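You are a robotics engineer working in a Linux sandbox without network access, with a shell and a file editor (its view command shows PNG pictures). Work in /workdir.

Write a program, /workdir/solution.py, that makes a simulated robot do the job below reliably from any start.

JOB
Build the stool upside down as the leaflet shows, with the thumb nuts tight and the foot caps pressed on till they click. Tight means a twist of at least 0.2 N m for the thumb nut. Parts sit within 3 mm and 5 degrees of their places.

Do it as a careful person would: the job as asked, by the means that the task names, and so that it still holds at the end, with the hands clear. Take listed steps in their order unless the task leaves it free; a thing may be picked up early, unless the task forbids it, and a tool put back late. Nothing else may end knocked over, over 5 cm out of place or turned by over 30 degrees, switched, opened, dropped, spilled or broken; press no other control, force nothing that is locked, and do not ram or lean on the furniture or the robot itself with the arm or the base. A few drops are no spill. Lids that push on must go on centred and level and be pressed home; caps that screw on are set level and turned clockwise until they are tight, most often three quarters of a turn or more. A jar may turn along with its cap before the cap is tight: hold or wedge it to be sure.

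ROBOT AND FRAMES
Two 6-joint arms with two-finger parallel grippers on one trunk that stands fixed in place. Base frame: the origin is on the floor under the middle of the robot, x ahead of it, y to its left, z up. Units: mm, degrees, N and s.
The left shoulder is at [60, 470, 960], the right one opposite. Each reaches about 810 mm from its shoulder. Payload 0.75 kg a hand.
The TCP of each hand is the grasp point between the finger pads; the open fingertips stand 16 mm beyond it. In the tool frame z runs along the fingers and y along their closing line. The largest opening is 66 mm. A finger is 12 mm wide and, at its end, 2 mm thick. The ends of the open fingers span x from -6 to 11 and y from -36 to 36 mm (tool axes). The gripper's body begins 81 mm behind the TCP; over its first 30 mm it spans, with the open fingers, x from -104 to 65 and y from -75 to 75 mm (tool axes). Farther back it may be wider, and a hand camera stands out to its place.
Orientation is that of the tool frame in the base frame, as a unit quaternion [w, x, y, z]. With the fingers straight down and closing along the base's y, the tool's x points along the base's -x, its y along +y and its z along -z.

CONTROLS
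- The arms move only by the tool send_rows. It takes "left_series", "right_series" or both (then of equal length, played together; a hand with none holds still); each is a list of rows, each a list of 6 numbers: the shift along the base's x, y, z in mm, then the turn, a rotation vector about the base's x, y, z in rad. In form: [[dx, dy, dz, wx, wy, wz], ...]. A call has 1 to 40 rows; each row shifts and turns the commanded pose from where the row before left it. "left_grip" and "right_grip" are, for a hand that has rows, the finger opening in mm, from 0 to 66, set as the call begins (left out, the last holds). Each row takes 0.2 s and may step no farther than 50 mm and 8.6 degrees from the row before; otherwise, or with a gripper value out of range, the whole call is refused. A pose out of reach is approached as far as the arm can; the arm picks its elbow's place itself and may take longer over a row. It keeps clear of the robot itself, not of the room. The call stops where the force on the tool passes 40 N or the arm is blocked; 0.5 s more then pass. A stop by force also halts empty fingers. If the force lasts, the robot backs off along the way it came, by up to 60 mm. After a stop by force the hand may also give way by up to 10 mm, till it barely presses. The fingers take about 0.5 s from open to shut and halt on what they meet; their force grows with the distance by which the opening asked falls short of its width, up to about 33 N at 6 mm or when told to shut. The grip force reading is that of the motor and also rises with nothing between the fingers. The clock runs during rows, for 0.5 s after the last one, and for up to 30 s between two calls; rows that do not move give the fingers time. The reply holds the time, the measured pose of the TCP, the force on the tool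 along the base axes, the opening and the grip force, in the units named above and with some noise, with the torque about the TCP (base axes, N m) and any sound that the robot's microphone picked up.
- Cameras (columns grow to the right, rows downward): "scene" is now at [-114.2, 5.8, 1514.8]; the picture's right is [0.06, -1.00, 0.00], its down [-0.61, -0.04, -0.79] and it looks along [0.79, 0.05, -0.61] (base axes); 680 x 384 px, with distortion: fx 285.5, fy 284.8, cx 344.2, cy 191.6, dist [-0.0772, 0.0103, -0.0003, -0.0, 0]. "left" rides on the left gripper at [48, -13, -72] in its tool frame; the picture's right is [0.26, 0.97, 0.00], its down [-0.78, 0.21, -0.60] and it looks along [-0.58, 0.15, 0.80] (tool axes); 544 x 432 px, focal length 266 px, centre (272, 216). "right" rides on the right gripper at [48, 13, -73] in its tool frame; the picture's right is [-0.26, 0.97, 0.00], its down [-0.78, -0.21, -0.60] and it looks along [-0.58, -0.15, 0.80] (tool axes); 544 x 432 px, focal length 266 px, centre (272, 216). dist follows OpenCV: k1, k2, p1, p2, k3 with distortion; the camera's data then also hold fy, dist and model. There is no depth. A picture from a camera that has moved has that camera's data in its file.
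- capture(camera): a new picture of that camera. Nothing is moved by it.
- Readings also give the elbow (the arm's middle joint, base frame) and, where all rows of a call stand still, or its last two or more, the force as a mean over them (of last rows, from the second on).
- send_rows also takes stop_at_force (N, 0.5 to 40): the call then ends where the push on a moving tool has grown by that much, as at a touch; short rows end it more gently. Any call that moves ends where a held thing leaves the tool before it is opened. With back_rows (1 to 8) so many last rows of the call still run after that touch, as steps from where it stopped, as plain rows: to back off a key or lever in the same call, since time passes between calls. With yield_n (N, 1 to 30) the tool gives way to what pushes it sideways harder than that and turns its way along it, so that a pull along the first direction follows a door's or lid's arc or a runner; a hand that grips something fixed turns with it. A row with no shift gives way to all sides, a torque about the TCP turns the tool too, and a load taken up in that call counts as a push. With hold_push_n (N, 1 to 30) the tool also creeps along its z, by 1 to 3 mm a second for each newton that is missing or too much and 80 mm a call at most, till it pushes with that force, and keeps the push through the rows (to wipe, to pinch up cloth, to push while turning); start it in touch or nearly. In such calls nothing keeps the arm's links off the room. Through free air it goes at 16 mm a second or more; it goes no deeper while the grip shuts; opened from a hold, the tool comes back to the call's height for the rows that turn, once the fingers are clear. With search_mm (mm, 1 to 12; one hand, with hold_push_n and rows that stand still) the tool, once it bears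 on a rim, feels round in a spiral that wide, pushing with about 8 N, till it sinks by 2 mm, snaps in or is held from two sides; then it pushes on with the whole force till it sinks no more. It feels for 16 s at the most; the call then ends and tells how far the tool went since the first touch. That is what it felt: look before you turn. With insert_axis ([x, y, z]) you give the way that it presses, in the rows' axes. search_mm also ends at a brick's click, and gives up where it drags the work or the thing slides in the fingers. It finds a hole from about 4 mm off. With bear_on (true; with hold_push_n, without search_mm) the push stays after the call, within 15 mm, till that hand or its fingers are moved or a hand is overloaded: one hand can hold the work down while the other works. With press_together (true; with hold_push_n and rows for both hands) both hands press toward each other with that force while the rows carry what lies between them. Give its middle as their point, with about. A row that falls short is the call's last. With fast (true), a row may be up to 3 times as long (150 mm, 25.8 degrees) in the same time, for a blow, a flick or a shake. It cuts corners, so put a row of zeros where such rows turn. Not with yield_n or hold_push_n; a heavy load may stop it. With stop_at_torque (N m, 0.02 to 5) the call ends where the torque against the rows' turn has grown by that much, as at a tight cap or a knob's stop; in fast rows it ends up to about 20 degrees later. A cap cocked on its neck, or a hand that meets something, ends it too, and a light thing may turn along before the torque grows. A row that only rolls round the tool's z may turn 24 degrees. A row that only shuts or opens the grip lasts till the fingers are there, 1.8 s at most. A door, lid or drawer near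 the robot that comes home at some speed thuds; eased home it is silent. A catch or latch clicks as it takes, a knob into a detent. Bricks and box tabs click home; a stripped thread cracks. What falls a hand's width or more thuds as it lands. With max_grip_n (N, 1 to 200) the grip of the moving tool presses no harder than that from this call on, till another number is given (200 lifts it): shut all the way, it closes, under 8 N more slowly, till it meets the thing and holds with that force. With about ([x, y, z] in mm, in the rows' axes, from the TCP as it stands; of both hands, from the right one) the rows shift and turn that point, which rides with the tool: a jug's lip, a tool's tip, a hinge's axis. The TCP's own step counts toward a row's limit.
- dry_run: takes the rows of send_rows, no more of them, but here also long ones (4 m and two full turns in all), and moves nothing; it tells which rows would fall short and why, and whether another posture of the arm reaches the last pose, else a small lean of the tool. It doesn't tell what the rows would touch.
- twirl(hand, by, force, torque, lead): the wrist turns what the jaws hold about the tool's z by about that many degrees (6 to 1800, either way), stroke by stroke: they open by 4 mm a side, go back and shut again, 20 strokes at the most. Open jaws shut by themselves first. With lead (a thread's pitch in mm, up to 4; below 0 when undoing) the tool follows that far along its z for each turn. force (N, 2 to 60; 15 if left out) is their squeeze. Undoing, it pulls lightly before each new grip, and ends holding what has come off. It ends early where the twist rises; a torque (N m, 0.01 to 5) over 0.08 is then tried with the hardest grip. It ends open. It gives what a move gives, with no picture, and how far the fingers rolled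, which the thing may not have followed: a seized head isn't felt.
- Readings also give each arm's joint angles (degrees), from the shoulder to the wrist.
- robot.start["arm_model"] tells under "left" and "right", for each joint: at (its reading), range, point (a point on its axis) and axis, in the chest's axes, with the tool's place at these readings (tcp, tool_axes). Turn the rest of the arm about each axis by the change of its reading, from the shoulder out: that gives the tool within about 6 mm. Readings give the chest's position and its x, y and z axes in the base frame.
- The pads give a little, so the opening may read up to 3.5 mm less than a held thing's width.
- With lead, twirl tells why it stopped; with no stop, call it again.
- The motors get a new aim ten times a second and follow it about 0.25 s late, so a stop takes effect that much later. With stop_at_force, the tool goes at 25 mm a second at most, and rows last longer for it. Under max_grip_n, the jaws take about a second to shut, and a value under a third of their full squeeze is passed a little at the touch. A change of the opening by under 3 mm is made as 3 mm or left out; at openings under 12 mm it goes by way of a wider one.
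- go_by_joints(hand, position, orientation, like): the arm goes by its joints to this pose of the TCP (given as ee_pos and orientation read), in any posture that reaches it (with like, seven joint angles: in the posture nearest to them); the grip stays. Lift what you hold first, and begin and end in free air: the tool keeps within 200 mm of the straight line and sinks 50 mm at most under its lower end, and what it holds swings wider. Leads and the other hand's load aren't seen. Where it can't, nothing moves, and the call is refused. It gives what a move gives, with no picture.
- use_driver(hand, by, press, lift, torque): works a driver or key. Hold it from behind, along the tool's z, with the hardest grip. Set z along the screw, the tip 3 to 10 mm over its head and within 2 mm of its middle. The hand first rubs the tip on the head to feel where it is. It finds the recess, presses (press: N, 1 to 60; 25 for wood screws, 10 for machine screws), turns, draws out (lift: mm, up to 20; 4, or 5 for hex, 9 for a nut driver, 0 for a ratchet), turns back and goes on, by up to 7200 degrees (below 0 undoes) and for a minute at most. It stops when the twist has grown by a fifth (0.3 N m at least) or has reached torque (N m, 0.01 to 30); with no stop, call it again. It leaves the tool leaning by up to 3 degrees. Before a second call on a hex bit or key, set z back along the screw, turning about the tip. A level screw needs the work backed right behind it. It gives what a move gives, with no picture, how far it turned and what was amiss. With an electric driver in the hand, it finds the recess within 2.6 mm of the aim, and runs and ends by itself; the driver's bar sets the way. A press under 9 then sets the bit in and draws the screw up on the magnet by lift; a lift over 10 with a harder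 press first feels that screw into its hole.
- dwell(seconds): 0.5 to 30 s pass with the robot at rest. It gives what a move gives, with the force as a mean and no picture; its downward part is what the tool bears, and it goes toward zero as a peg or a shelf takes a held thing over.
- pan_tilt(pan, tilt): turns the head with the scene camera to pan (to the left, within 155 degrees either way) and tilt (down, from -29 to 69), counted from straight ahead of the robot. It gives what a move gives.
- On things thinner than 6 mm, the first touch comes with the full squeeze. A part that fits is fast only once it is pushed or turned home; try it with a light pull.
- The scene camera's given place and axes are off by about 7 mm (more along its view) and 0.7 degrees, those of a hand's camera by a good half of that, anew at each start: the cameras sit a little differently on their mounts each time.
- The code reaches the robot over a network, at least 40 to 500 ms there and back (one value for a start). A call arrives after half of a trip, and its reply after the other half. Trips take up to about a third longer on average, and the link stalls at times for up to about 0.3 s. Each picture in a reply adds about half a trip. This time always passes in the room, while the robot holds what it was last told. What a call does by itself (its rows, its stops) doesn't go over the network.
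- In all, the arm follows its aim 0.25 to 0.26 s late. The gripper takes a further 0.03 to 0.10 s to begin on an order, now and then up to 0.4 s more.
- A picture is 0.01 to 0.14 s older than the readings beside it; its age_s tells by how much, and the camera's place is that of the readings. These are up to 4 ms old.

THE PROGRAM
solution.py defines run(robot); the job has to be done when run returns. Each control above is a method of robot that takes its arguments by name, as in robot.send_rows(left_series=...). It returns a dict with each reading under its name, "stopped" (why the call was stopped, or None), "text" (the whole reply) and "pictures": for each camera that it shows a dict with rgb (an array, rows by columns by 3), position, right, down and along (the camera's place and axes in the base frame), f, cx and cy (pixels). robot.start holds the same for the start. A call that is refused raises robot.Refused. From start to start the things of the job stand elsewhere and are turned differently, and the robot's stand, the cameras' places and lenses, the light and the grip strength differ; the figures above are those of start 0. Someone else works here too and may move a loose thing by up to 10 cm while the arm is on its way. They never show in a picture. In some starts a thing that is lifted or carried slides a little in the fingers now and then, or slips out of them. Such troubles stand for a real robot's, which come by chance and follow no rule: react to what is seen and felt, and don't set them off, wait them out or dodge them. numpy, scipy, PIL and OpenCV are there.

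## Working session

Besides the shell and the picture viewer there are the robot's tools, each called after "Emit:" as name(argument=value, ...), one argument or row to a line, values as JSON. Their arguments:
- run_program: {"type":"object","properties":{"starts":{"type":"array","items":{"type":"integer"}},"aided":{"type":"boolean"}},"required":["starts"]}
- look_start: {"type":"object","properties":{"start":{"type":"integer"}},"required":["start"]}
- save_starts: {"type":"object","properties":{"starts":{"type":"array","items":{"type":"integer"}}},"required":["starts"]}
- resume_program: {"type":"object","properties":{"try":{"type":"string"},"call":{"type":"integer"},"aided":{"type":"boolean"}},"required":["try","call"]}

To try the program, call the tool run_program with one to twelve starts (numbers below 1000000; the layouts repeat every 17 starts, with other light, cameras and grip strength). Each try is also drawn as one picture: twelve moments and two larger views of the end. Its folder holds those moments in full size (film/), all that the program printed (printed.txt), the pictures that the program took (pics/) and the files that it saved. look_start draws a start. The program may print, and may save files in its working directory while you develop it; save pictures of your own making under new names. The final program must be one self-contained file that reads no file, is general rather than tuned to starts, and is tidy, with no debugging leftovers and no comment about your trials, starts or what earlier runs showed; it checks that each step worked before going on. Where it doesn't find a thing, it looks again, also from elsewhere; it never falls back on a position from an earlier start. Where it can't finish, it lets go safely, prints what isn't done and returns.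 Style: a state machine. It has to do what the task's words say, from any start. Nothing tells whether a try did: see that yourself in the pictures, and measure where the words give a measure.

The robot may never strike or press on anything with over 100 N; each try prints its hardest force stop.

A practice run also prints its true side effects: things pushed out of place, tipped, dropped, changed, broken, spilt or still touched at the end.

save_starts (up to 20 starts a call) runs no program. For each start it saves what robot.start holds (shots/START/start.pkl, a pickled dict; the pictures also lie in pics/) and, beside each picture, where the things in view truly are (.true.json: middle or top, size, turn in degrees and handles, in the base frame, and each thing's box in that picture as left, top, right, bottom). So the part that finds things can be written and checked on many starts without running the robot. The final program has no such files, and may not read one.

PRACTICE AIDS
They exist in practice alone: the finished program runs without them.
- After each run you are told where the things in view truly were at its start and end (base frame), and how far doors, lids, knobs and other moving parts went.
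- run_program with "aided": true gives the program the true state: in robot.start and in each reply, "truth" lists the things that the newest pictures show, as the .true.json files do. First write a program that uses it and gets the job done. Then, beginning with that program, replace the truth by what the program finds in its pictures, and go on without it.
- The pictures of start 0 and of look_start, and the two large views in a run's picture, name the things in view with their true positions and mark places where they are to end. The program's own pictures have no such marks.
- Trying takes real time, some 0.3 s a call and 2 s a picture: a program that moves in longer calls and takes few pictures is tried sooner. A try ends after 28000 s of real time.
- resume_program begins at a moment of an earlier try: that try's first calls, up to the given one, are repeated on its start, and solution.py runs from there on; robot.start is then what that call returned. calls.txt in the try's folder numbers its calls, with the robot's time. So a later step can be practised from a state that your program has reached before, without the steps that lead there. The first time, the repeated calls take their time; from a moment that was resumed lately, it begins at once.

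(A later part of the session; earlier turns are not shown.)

```bash
cd /workdir; cat src/l_job.py
```

```text
# ---------------------------------------------------------------- the job

SURVEY_VIEWS = [(290, 130, 1020, -15, 0), (420, 240, 1000, -30, 10), (430, 470, 1000, 15, 0), (290, 440, 1020, -15, 0)]
HOLD, AXIS = Pose(None, GRIP), Pose(None, GRIP * (0.5, 0, 1))
TIGHT, NUT_TRAVEL = 0.26, 6.0
SEATED = spread((0.5, 0.5, 0.1), 0.03, 0.3)
MOST_UPSETS, MOST_MOVES, MOST_SEARCHES, MOST_PULLS, MOST_STROKES = 30, 80, 20, 14, 45
DITHER = np.array([(0, 0, 0), (0, 0, 0), (1, 0, 0), (-0.5, 0.9, 0), (-0.5, -0.9, 0)])


class State(enum.Enum):
    SURVEY, CHOOSE, SEARCH, RECOVER, DRAW_SEAT, PICK, SET_DOWN, FIT, CHECK, TIGHTEN, PRESS, REGROUP, DONE, GIVE_UP = range(14)


class Slot:
    """A place on the stool that wants a part."""

    def __init__(self, kind, x, y, z, yaw=0.0):
        self.kind, self.pose = kind, Pose.flat(x, y, z, yaw)
        self.thing, self.fast, self.turned = None, kind not in (NUT, CAP), 0.0

    def holds(self, thing, seat):
        """Whether the thing sits here as it should; a nut or a cap may still have some way to go."""
        off = (seat.place * self.pose).inv * thing.place
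        aside, most_lean = (4.5, 7) if self.kind is CAP else (2.6, {WASHER: 6, NUT: 7}.get(self.kind, 2))
        return (thing.kind is self.kind and np.linalg.norm(off.t[:2]) < aside and off.lean < most_lean
                and -2.5 < off.t[2] < {NUT: NUT_TRAVEL + 2, CAP: 12}.get(self.kind, 1.8)
                and (not self.kind.period or abs(wrap(off.yaw, self.kind.period)) < (8 if self.kind is CAP else 2.5)))

    def seated(self, pose):
        """The pose of a part that is seen at this pose and lies flat here; a leg has no play."""
        return self.pose if self.kind is LEG else Pose.flat(*pose.t[:2], self.pose.t[2], pose.yaw)


def stool_slots(grain):
    """The leaflet's steps in their order. The straps run along the wood's grain."""
    strap, washer, nut = np.cumsum([SEAT_TOP + PLATE_TOP, STRAP_TOP, WASHER_TOP])
    return [*(Slot(LEG, *corner * POST_AT, SEAT_TOP, 90 * k) for k, corner in enumerate(CORNERS)),
            *(Slot(STRAP, 0, at, strap) if grain > 0 else Slot(STRAP, at, 0, strap, 90) for at in (-STUD_AT, STUD_AT)),
            *(Slot(WASHER, *corner * STUD_AT, washer) for corner in CORNERS),
            *(Slot(NUT, *corner * STUD_AT, nut) for corner in CORNERS),
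            *(Slot(CAP, *corner * POST_AT, SEAT_TOP + POST_TOP - CAP_DEPTH) for corner in CORNERS)]


class Joint:
    """A held part and its place on the seat or on a leg, both measured at the mouth of the part's hole."""

    def __init__(self, move, world):
        self.thing, self.mouth = move.thing, Pose(None, PLATE_HOLE * (move.thing.kind is LEG))
        self.base, self.local = world.seat, move.slot.pose * Pose(about(2, move.turn))
        if move.thing.kind is CAP:
            self.base = min(world.of(LEG), key=lambda leg: np.linalg.norm((leg.place.t - move.goal.t)[:2]))
            self.local = Pose.flat(0, 0, POST_TOP - CAP_DEPTH, 90 * round((move.goal.yaw - self.base.place.yaw) / 90))
            world.belief.loosen(self.base, spread((0.3, 0.3, 0.1), 0.03))

    @property
    def place(self):
        return self.base.place * self.local

    @property
    def frame(self):
        return self.thing.pose * self.mouth

    @property
    def miss(self):
        return (self.thing.place * self.mouth).t - self.goal(0).t

    @property
    def lean(self):
        return (self.place.inv * self.thing.place).lean

    def goal(self, height):
        return (self.place * self.mouth).shifted(height * Z)

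    def tool(self, height):
        return self.goal(height) * self.frame.inv


def clearance(thing, level):
    return thing.place(thing.kind.hull)[:, 2].min() - level


class Job:
    """The state machine: each state does one thing, checks it and names the next state."""

    def __init__(self, robot):
        self.cell = Cell(robot)
        self.world, self.belief, self.arms = self.cell.world, self.cell.belief, self.cell.arms
        self.planner = self.move = self.slot = None
        self.slots, self.waived = [], {RACK}
        self.upsets = self.moves = self.searches = self.pulls = self.fumbles = 0
        self.state = State.SURVEY

    def run(self):
        while self.state not in (State.DONE, State.GIVE_UP):
            save_state(self, self.state.name)  #DBG
            try:
                self.state = getattr(self, self.state.name.lower())()
            except (Upset, self.cell.robot.Refused) as upset:
                dbg("UPSET", self.state.name, repr(upset))  #DBG
                self.upsets += 1
                if self.move:
                    self.move.thing.troubles += 1
                    self.planner.shun(self.move, self.state is State.PICK)
                self.state = State.REGROUP if self.upsets < MOST_UPSETS + 5 else State.GIVE_UP
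        self.finish()

    # states

    def survey(self):
        cell = self.cell
        for arm in self.arms:
            arm.find_mount(Picture(cell.robot.start["pictures"][arm.name]))
            cell.aim_anew(arm, arm.q + (0, -2, 0, 0, 2, 0))
        for arm in self.arms:
            cell.park(arm)
        cell.overlook()
        for arm, (x, y, z, yaw, tilt) in itertools.product(self.arms, SURVEY_VIEWS):
            cell.travel(arm, Pose(about(2, yaw * arm.side) @ about(1, -tilt) @ DOWN, (x, y * arm.side, z)))
            cell.look(arm, 620)
        if self.world.seat is None:
            raise Upset("the seat is not in sight")
        self.planner, self.slots = Planner(self.world, self.arms, cell.robot.start), stool_slots(self.world.grain)
        return State.CHOOSE

    def choose(self):
        world, self.move, self.fumbles = self.world, None, 0
        for slot, thing in itertools.product(self.slots, world.things):
            if slot.thing is None and thing.loose and slot.holds(thing, world.seat):
                slot.thing, thing.loose = thing, False
                if slot.fast:
                    self.belief.hand_over(thing, world.seat, slot.seated(world.seat.place.inv * thing.place), SEATED)
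        if self.moves > MOST_MOVES or self.upsets > MOST_UPSETS or self.searches > MOST_SEARCHES:
            return State.GIVE_UP
        for thing in world.things:
            if thing.loose and thing is not world.seat and thing.troubles > 1:
                world.lose(thing)
        if world.fallen:
            return State.RECOVER
        for thing in world.things:
            if thing.loose and (thing.tipped if thing.kind.small else thing.kind is LEG and thing.place.lean > 40):
                self.move = self.planner.righting(thing) if thing.kind.small else self.planner.raising(thing)
                return State.PICK
        self.slot = next((slot for slot in self.slots if slot.thing and not slot.fast), None)
        if self.slot:
            return State.TIGHTEN if self.slot.kind is NUT else State.PRESS
        kind = next((slot.kind for slot in self.slots if slot.thing is None), None)
        if kind is None:
            return State.DONE
        things, slots = [t for t in world.of(kind) if t.loose], [s for s in self.slots if s.kind is kind and s.thing is None]
        astray = [t for t in things if world.astray(t)]
        if not things or not astray and set(world.short_of()) - self.waived:
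            return State.SEARCH
        if self.pulls < MOST_PULLS and not any(slot.thing for slot in self.slots) and self.planner.reach(np.zeros(3)) > WORK_REACH:
            return State.DRAW_SEAT
        self.move = self.planner.next_move(astray or things, slots)
        return State.PICK

    def search(self):
        """Looks for what is wanting from the head, then more closely wherever there is a hint of it."""
        world, eyes = self.world, []
        self.searches += 1
        for point in world.hints(self._overlook()):
            if set(world.short_of()) - {RACK}:
                self._look_at(point, eyes)
        for kind in world.short_of():
            if kind in HANDLING and (kind not in self.waived or not any(t.loose for t in world.of(kind))):
                world.miss(kind)
        return State.CHOOSE

    def recover(self):
        """Finds a part that has fallen: near its last place, in the head's picture, then all over the table.
        If it is nowhere to be seen, the work goes on till it is needed."""
        world, thing, tried, eyes = self.world, self.world.fallen[0], [], []
        kind, near = thing.kind, thing.place.t
        for point in [near, None, *self._sweep(near, 130)] if kind.small else [None, near, *self._sweep(near, 260)]:
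            if len(world.of(kind)) >= STOCK[kind]:
                break
            picture = self._overlook() if point is None else self._look_at(point, eyes, distance=240 if kind.small else 380, sought=thing)
            traces = sorted(world.traces(picture, kind), key=lambda p: np.linalg.norm(p - near)) if picture else []
            dbg("  traces", *traces)  #DBG
            for trace in traces[:5]:
                if all(np.linalg.norm(trace - other) > 20 for other in tried):
                    tried.append(trace)
                    if self._examine(thing, trace):
                        return State.CHOOSE
        world.fallen.remove(thing)
        if len(world.of(kind)) < STOCK[kind]:
            if kind in self.waived:
                return State.GIVE_UP
            self.waived.add(kind)
        return State.CHOOSE

    def draw_seat(self):
        """Draws the seat nearer by a stud, a little at a time and by the stud that keeps it from turning."""
        cell, seat, planner = self.cell, self.world.seat, self.planner
        shift, in_the_way = planner.seat_shift()
        in_the_way = [t for t in self.world.of(LEG) if self.world.astray(t)] + in_the_way
        dbg("  seat at", seat.place.t, "%.1f" % seat.place.yaw, "reach %.0f" % planner.reach(np.zeros(3)), "shift", shift, [t.kind.name for t in in_the_way])  #DBG
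        if in_the_way:
            self.move = planner.to_spot(in_the_way[0], keep_out=lambda p, room: planner.swept_gap(p[None], 1.2 * shift) < room + 25)
            return State.PICK
        if not shift.any():
            self.pulls = MOST_PULLS
            return State.CHOOSE
        self.pulls += 1
        levers = STUDS @ seat.place.r.T
        turned = wrap(seat.place.yaw, 90)
        leading = np.argsort(-levers @ shift)[:2]
        stud = STUDS[min(leading, key=lambda k: np.cross(levers[k], shift)[2] * turned)]
        self.move = planner.pinch(stud)
        arm, handling = self.move.arm, HANDLING[SEAT]
        self._close_in(self.move)
        if abs(arm.width - handling.width) > 2.5:
            raise Upset("missed the stud")
        before = arm.place
        pull = unit(shift) * (1.25 * min(np.linalg.norm(shift), 22 + 5 * abs(turned), 42) + 5)
        cell.line(arm, before.shifted(pull), 6, free=False)
        cell.aim_anew(arm)
        moved = (arm.place(GRIP) - before(GRIP)) * (1, 1, 0)
        spin = np.cross(seat.place.r @ stud, moved)[2] / 22000
        seat.pose = seat.pose.nudged(np.r_[moved - np.cross(spin * Z, seat.place.r @ stud), 0, 0, spin])
        self.belief.loosen(seat, spread((2, 2, 0), 0, 3), seat.pose(stud))
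        self._withdraw(arm, handling)
        cell.look(arm)
        return State.CHOOSE

    def pick(self):
        cell, move = self.cell, self.move
        if move.cost > WORST_COST:
            return State.GIVE_UP
        arm, thing, handling = move.arm, move.thing, HANDLING[move.thing.kind]
        dbg("PICK", thing.kind.name, thing.place.t, arm.name, "cost %.1f" % move.cost, "tilt %.0f" % (180 - move.grasp.lean), "to", move.goal.t, "slot" if move.slot else "spot")  #DBG
        self.moves += 1
        self._close_in(move)
        if abs(arm.width - handling.width) > (8 if thing.kind is LEG and (move.slides or move.tips) else 2.5):
            self.belief.loosen(thing, spread((3, 3, 0.5), 0, 5))
            raise Upset("missed the " + thing.kind.name)
        pose = arm.place.inv * thing.place
        pose = pose.shifted(-Y * pose(move.grasp(GRIP) * (thing.kind is LEG, thing.kind is LEG, 1))[1])
        self.belief.hand_over(thing, arm, pose, spread((1, 0.3, 1), 1.5), GRIP)
        thing.loose, arm.held = False, thing
        arm.load, arm.load_at = handling.weight, pose(handling.centre)
        if move.slides:
            cell.slide(arm, move.goal)
        elif move.tips and thing.kind is LEG:
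            self._raise_leg(move)
        else:
            lifted = thing.place.levelled(thing.kind.middle * (1, 1, 0)) if thing.tipped and not move.tips else thing.place
            cell.line(arm, lifted.shifted((handling.entry + 22) * Z) * pose.inv, 10)
            self._look_at_held(arm)
        return State.FIT if move.slot else State.SET_DOWN

    def set_down(self):
        cell, move = self.cell, self.move
        arm, thing = move.arm, move.thing
        level = move.goal(thing.kind.hull)[:, 2].min()
        if not move.slides and (move.tips or np.linalg.norm((thing.place.t - move.goal.t)[:2]) > 4):
            cell.travel(arm, move.goal.shifted(28 * Z) * (move.grasp if move.tips else thing.pose.inv))
        cell.look(arm)
        goal = thing.place.shifted(-clearance(thing, level) * Z) if move.tips else Pose.flat(*thing.place.t[:2], level, thing.place.yaw)
        with contextlib.suppress(Upset):
            if clearance(thing, level) > 8:
                cell.line(arm, goal.shifted(6 * Z) * thing.pose.inv, 8)
            if clearance(thing, level) > 1.5:
                cell.lower(arm, thing.pose, goal, 2.5 * (thing.kind is not LEG))
        held = abs(arm.width - HANDLING[thing.kind].width) < 4
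        self._let_go(arm)
        self.world.lay(thing, Pose.flat(*thing.place.t[:2], level, thing.place.yaw), spread((3, 3, 0.2), 0.1, 3))
        thing.loose = True
        self._withdraw(arm, HANDLING[thing.kind])
        if move.tips or not held:
            self.world.lose(thing)
        cell.look(arm)
        return State.CHOOSE

    def fit(self):
        """Brings the held part over its stud or post, and tries till it goes on."""
        cell, move, seat = self.cell, self.move, self.world.seat
        arm, thing, entry = move.arm, move.thing, HANDLING[move.thing.kind].entry
        joint = Joint(move, self.world)
        self.belief.loosen(seat, spread((0.7, 0.7, 0), 0, 0.2))
        above = joint.tool(entry + 26)
        if arm.pinned(arm.joints_for(above, None)):
            above = above.shifted(8 * unit((arm.shoulder - above.t) * (1, 1, 0)))
        cell.travel(arm, above)
        for aside in DITHER:
            self._hover(joint)
            if self._put_on(joint, aside):
                break
            cell.aim_anew(arm)
            cell.line(arm, arm.place.shifted((entry + 12 - joint.miss[2]) * Z), 8, free=False)
        else:
            raise Upset("the %s does not go on" % thing.kind.name)
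        self._let_go(arm)
        self.belief.hand_over(thing, seat, seat.place.inv * joint.place.shifted(NUT_TRAVEL * Z * (thing.kind is NUT)),
                              spread((0.8, 0.8, 2.5), 1.5))
< truncated lines 300-327 >
...t = self.cell, self.slot, self.world.seat
        nut, handling = slot.thing, HANDLING[NUT]
        arm, middle, angle = self.planner.strokes(nut)

        def height():
            return (seat.place.inv * nut.place).t[2] - slot.pose.t[2]

        def goal(r, back=0):
            return Pose(r, (seat.place * slot.pose)((0, 0, np.clip(height(), 0, NUT_TRAVEL) + 10)) - back * r[:, 2])

        cell.travel(arm, goal(middle.r, 45) * AXIS.inv, handling.opening)
        cell.look(arm)
        self._make_sure_of_stool(arm)
        cell.line(arm, goal(middle.r) * AXIS.inv, 10)
        half_way, stalls, misses = arm.aim[5], 0, 0
        for stroke in range(MOST_STROKES):
            span = min(angle, 1150 / max(180 - middle.lean, 1)) if slot.turned < 400 else angle
            self._roll(arm, half_way - span / 2 - arm.aim[5], handling.opening)
            if stroke % 4 == 0 or stalls or misses:
                self.belief.loosen(nut, spread((0.1, 0.1, 0.7), 0.2))
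                cell.look(arm, 250)
            miss = goal(middle.r).t - (arm.place * AXIS).t
            if stroke == 0 or misses or np.any(abs(miss @ arm.place.r) > (2.2, 2.8, 1.8)):
                cell.settle(arm, AXIS, goal(arm.place.r), spread(1.2, 3), 3)
                cell.aim_anew(arm)
            turned, stalled = self._roll(arm, span, 0, stop_at_torque=TIGHT)
            dbg("STROKE", stroke, "turned %.0f twist %.2f width %.1f" % (turned, stalled, arm.width), "height %.1f" % height(), "miss", miss @ arm.place.r)  #DBG
            misses = misses + 1 if abs(arm.width - handling.width) > 3.5 else 0
            if misses > 2:
                slot.thing, slot.turned = None, 0.0
                self.world.lose(nut)
                raise Upset("lost hold of the nut")
            if misses:
                continue
            nut.pose = nut.pose.shifted(-np.clip(height(), 0, turned / 360) * Z)
            slot.turned += turned
            stalls = stalls + 1 if stalled else 0
            slot.fast = stalls > 2 and slot.turned > 330 * NUT_TRAVEL or stalls > 4 and height() < 2 or slot.turned > 700 * NUT_TRAVEL
            if slot.fast or stalls > 6:
                break
        if not slot.fast:
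            raise Upset("the nut does not come tight")
        cell.aim_anew(arm)
        self._withdraw(arm, handling)
        return State.CHOOSE

    def press(self):
        """Presses a cap that has not clicked from above, with the shut fingers."""
        cell, slot, seat = self.cell, self.slot, self.world.seat
        cap, tips = slot.thing, Pose(None, GRIP + 2.3 * Z)
        self.move = self.planner.pinch(seat.place.inv(cap.place((0, 0, CAP_TOP + 12))))
        arm = self.move.arm

        def goal(height):
            return Pose(seat.place.r @ self.move.grasp.r, cap.place((0, 0, CAP_TOP)) + height * Z)

        cell.travel(arm, goal(40) * tips.inv, 0)
        cell.look(arm)
        cell.line(arm, goal(8) * tips.inv, 10)
        cell.look(arm)
        cell.settle(arm, tips, goal(5), spread(1.5, 3, 10))
        cell.lower(arm, tips, goal(0), 2.5)
        clicked = self._press_home(arm, tips.t)
        cell.aim_anew(arm)
        self._rise(arm, 45)
        self.belief.loosen(cap, spread((0.3, 0.3, 3), 2))
        cell.look(arm)
        slot.fast = clicked or (seat.place.inv * cap.place).t[2] < slot.pose.t[2] + 1
        if not slot.fast:
            raise Upset("the cap does not click")
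        return State.CHOOSE

    def regroup(self):
        """After an upset: puts down what is held, or takes the empty hand out of the way."""
        cell = self.cell
        for arm in self.arms:
            thing = arm.held
            if thing and abs(arm.width - HANDLING[thing.kind].width) < 7:
                self.fumbles += 1
                cell.look(arm)
                if self.fumbles > 2:
                    self._leave_below(arm)
                    return State.CHOOSE
                self.move = self.planner.put_away(arm)
                low = clearance(thing, self.world.table.place.t[2]) < STUD_TOP + 5
                if low and np.linalg.norm((self.move.goal.t - thing.place.t)[:2]) > 4:
                    self._rise(arm, HANDLING[thing.kind].entry + 10)
                return State.SET_DOWN
            if thing:
                self.world.lose(thing)
                arm.held, arm.load = None, 0.0
            if not arm.parked:
                cell.aim_anew(arm)
                cell.grip(arm, max(arm.width + 12, 32) if arm.width < 30 else arm.width)
                self._rise(arm, 45)
                cell.look(arm)
        return State.CHOOSE if self.planner else State.SURVEY

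    def finish(self):
        for arm in self.arms:
            with contextlib.suppress(Upset, self.cell.robot.Refused):
                if arm.held:
                    self._leave_below(arm)
                self.cell.park(arm)
        undone = [slot.kind.name for slot in self.slots if not (slot.thing and slot.fast)] if self.slots else ["everything"]
        print("The stool is built." if not undone else "Not done: " + ", ".join(undone) + ".")

    # parts of states

    def _rise(self, arm, height):
        for shift in (height * Z, -height * arm.place.r[:, 2]):
            with contextlib.suppress(Upset):
                return self.cell.line(arm, arm.place.shifted(shift), 10, free=False)

    def _leave_below(self, arm):
        """Lowers what the arm holds till it rests on something, and lets go."""
        thing = arm.held
        with contextlib.suppress(Upset):
            for _ in range(3):
                self.cell.lower(arm, thing.pose, thing.place.shifted(-clearance(thing, self.world.table.place.t[2]) * Z), 1.5)
        self._let_go(arm)
        self.world.lose(thing)
        self._withdraw(arm, HANDLING[thing.kind])

    def _sweep(self, near, step):
        """Points all over the table, the nearest to this one first."""
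        points = grid(range(290, 900, step), range(-650, 651, step), [TABLE_Z])
        points = sorted(points[self.world.inside_table(points) > 0], key=lambda p: np.linalg.norm(p - near))
        return [np.r_[p[:2], self.world.level(p) + 8] for p in points]

    def _overlook(self):
        for arm in self.arms:
            self.cell.park(arm)
        return self.cell.overlook()

    def _look_at(self, point, eyes, **options):
        """Takes a hand's camera to look at a point, away from where eyes have been. Returns the picture, if there is a way."""
        view = self.planner.view(point, eyes, **options)
        if view.cost > 25:
            eyes.append(point)
            return None
        self.cell.travel(view.arm, view.goal, 66)
        eyes.append(view.arm.camera.place.t)
        self.cell.look(view.arm, 480)
        return self.cell.picture

    def _examine(self, thing, point):
        """Looks at what may be a fallen part from three sides. Tells whether it is."""
        pictures, eyes = [], []
        while len(pictures) < 3 and len(eyes) < 2 + 2 * bool(pictures):
            thing.pose = Pose(None, point)
            picture = self._look_at(point, eyes, distance=170 if thing.kind.small else 330, aslant=True, sought=thing)
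            traces = self.world.traces(picture, thing.kind) if picture else []
            traces = [p for p in traces if np.linalg.norm(p - point) < 24 + thing.kind.radius]
            if traces:
                point = point + (min(traces, key=lambda p: np.linalg.norm(p - point)) - point) / (1 + len(pictures))
                pictures.append(picture)
        save_views(self, thing, pictures, point)  #DBG
        return len(pictures) > 1 and self.world.find_fallen(pictures, thing, point)

    def _make_sure_of_stool(self, arm):
        """Looks for the stool from the head if the hand's last picture did not show it where it is thought to be."""
        if self.world.stool_support(self.cell.support) < 0.42:
            self.belief.loosen(self.world.seat, spread((6, 6, 0), 0, 2))
            self.cell.overlook()
            if self.world.stool_support(self.cell.look(arm)) < 0.42:
                raise Upset("the stool is not where it was")

    def _close_in(self, move):
        """Brings the open fingers round the thing, looking on the way, and shuts them."""
        cell, arm, thing, kind, handling = self.cell, move.arm, move.thing, move.thing.kind, HANDLING[move.thing.kind]
        planned, flat = thing.place, kind is WASHER and self.world.lies_flat(thing)
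        grasp, frame = move.grasp, HOLD
        if flat:
            frame = Pose(None, GRIP + (np.clip(-12 * grasp.r[2, 0], -3.5, 3.5), 0, 2.3))
            grasp = Pose(grasp.r) * frame.inv

        def tool(back):
            r = turn(thing.place.minus(planned)[5] * Z) @ planned.r @ grasp.r
            return Pose(r, thing.place(grasp(frame.t))) * Pose(None, -frame.t - back * Z)

        cell.travel(arm, tool(handling.standoff), handling.opening)
        self.belief.loosen(thing, spread((1.5, 1.5, 0.1), 0, 1.5 if kind.period else 0))
        for back in (0.4 * handling.standoff, 4 if flat else 0):
            support = cell.look(arm).get(thing, 0)
            off = thing.place.minus(planned)
            if thing not in self.world.things or thing.kind is not kind or np.linalg.norm(off[:3]) > 14 or abs(off[5]) > 0.25:
                self.move = None
                raise Upset("the %s is not where it was" % kind.name)
            if support < kind.least_support:
                self.belief.loosen(thing, spread((4, 4, 0.5), 0, 5))
                raise Upset("the %s is not seen clearly" % kind.name)
            cell.line(arm, tool(back), 12)
        cell.look(arm)
        across = 0.7 if kind is WASHER else 1.0
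        cell.settle(arm, frame, tool(3 if flat else 0) * frame, spread((across, across, 1.5 if flat else across), 1.5, 1 if kind.period else 5))
        if flat:
            cell.lower(arm, frame, tool(0) * frame, 2.0)
        cell.grip(arm, 0)
        dbg("  gripped", kind.name, arm.width, arm.squeeze, D((arm.place * frame).minus(tool(0) * frame)))  #DBG

    def _raise_leg(self, move):
        """Lifts a toppled leg by its post till it hangs, and chooses where to stand it."""
        arm, leg = move.arm, move.thing
        held_at = move.grasp(GRIP)
        self.cell.line(arm, arm.place.shifted(move.goal(held_at) - arm.place(GRIP)), 10, free=False)
        hanging = move.goal.shifted(arm.place(GRIP) - move.goal(held_at))
        self.belief.hand_over(leg, arm, arm.place.inv * hanging, spread((2, 0.3, 2), 5), GRIP)
        arm.load_at = leg.pose(HANDLING[LEG].centre)
        self.cell.aim_anew(arm)
        self.cell.look(arm)
        self.move = self.planner.put_away(arm)
        self.move.tips = True

    def _hover(self, joint):
        """Lines the held part up just over its stud or post."""
        arm, kind, entry = self.move.arm, joint.thing.kind, HANDLING[joint.thing.kind].entry
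        self._look_at_held(arm)
        self._make_sure_of_stool(arm)
        self.cell.line(arm, joint.tool(entry + 7), 8)
        self._look_at_held(arm)
        tolerance = spread((2, 2, 3), 2 if kind in (WASHER, NUT) else 0.8, 0.6 if kind.period else 9)
        self.cell.settle(arm, joint.frame, joint.goal(entry + 6), tolerance, 3)
        if self._look_at_held(arm) < kind.least_support:
            raise Upset("the %s is not seen clearly in the hand" % kind.name)

    def _put_on(self, joint, aside):
        """Feels the part onto its stud or post and takes it down. Tells whether it got there."""
        cell, arm, kind, handling = self.cell, self.move.arm, joint.thing.kind, HANDLING[joint.thing.kind]
        entered = cell.feel_in(arm, joint.frame, joint.goal(handling.entry - 0.5).shifted(aside), 2.0 if kind is NUT else 2.8)
        cell.heard = ""
        if kind is CAP or kind is NUT and not entered:
            entered = cell.search_in(arm, 20 if kind is CAP else 6)
        if cell.heard_click():
            self.move.slot.fast = True
            return True
        if not entered:
            return False
        self._look_at_held(arm)
        dbg("  entered", joint.miss, "%.1f" % joint.lean)  #DBG
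        if joint.miss[2] > handling.entry - 1.5 or np.linalg.norm(joint.miss[:2]) > 3.5:
            return False
        if kind is CAP:
            self.move.slot.fast = joint.miss[2] < 10 and self._press_home(arm, joint.thing.pose((0, 0, CAP_TOP / 2)))
            return joint.miss[2] < 10
        rest, press = {LEG: (0, 4), STRAP: (0, 2.5), WASHER: (3.5, 0), NUT: (NUT_TRAVEL, 2.5)}[kind]
        with contextlib.suppress(Upset):
            cell.lower(arm, joint.frame, joint.goal(rest), press)
        if kind in (WASHER, NUT):
            dbg("  down", joint.miss, "%.1f" % joint.lean)  #DBG
            return kind is WASHER or abs(joint.miss[2] - NUT_TRAVEL) < 2.3
        self._look_at_held(arm)
        dbg("  down", joint.miss, "%.1f" % joint.lean)  #DBG
        return joint.miss[2] < 4.5 and joint.lean < 4

    def _look_at_held(self, arm):
        """Makes sure that the thing is still well held. Returns its support in the picture."""
        thing, handling = arm.held, HANDLING[arm.held.kind]
        if abs(arm.width - handling.width) > 4:
            raise Upset("dropped the " + thing.kind.name)
        support = self.cell.look(arm).get(thing, 1.0)
        slip = self.move.grasp * thing.pose
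        if np.linalg.norm(slip.inv(self.move.grasp(GRIP)) - self.move.grasp(GRIP)) > handling.most_slip or slip.lean > 14:
            raise Upset("the %s has slipped in the fingers" % thing.kind.name)
        return support

    def _let_go(self, arm):
        thing, arm.held, arm.load = arm.held, None, 0.0
        self.cell.aim_anew(arm)
        self.cell.grip(arm, HANDLING[thing.kind].opening)

    def _withdraw(self, arm, handling):
        if arm.width < handling.opening - 3:
            self.cell.grip(arm, handling.opening)
        self.cell.line(arm, arm.place * Pose(None, -handling.standoff * Z), 14)

    def _press_home(self, arm, point):
        """Presses ever harder till the cap clicks. Tells whether it did."""
        self.cell.heard = ""
        for force in (12, 18, 24, 30):
            self.cell.push(arm, point, force)
            dbg("  pushed", force, arm.force, arm.place(point), self.cell.heard)  #DBG
            if self.cell.heard_click():
                return True
        return False

    def _roll(self, arm, angle, grip, **options):
        """Sets the fingers, then rolls the hand. Returns how far it rolled, and whether the twist stopped it."""
        axis, count, before = Links(arm.shoulder, arm.aim).tool.r[:, 2], int(abs(angle) / 22) + 1, arm.q[5]
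        arm.aim = arm.aim + (0, 0, 0, 0, 0, angle)
        reply = self.cell.play(arm, [[0.0] * 6] * 3 + [[0, 0, 0, *(axis * math.radians(angle / count)).tolist()]] * count, grip, **options)
        return arm.q[5] - before, "torque" in (reply["stopped"] or "")


def run(robot):
    robot = Tap(robot)  #DBG
    if RESUME: return resume(robot)  #DBG
    Job(robot).run()
```

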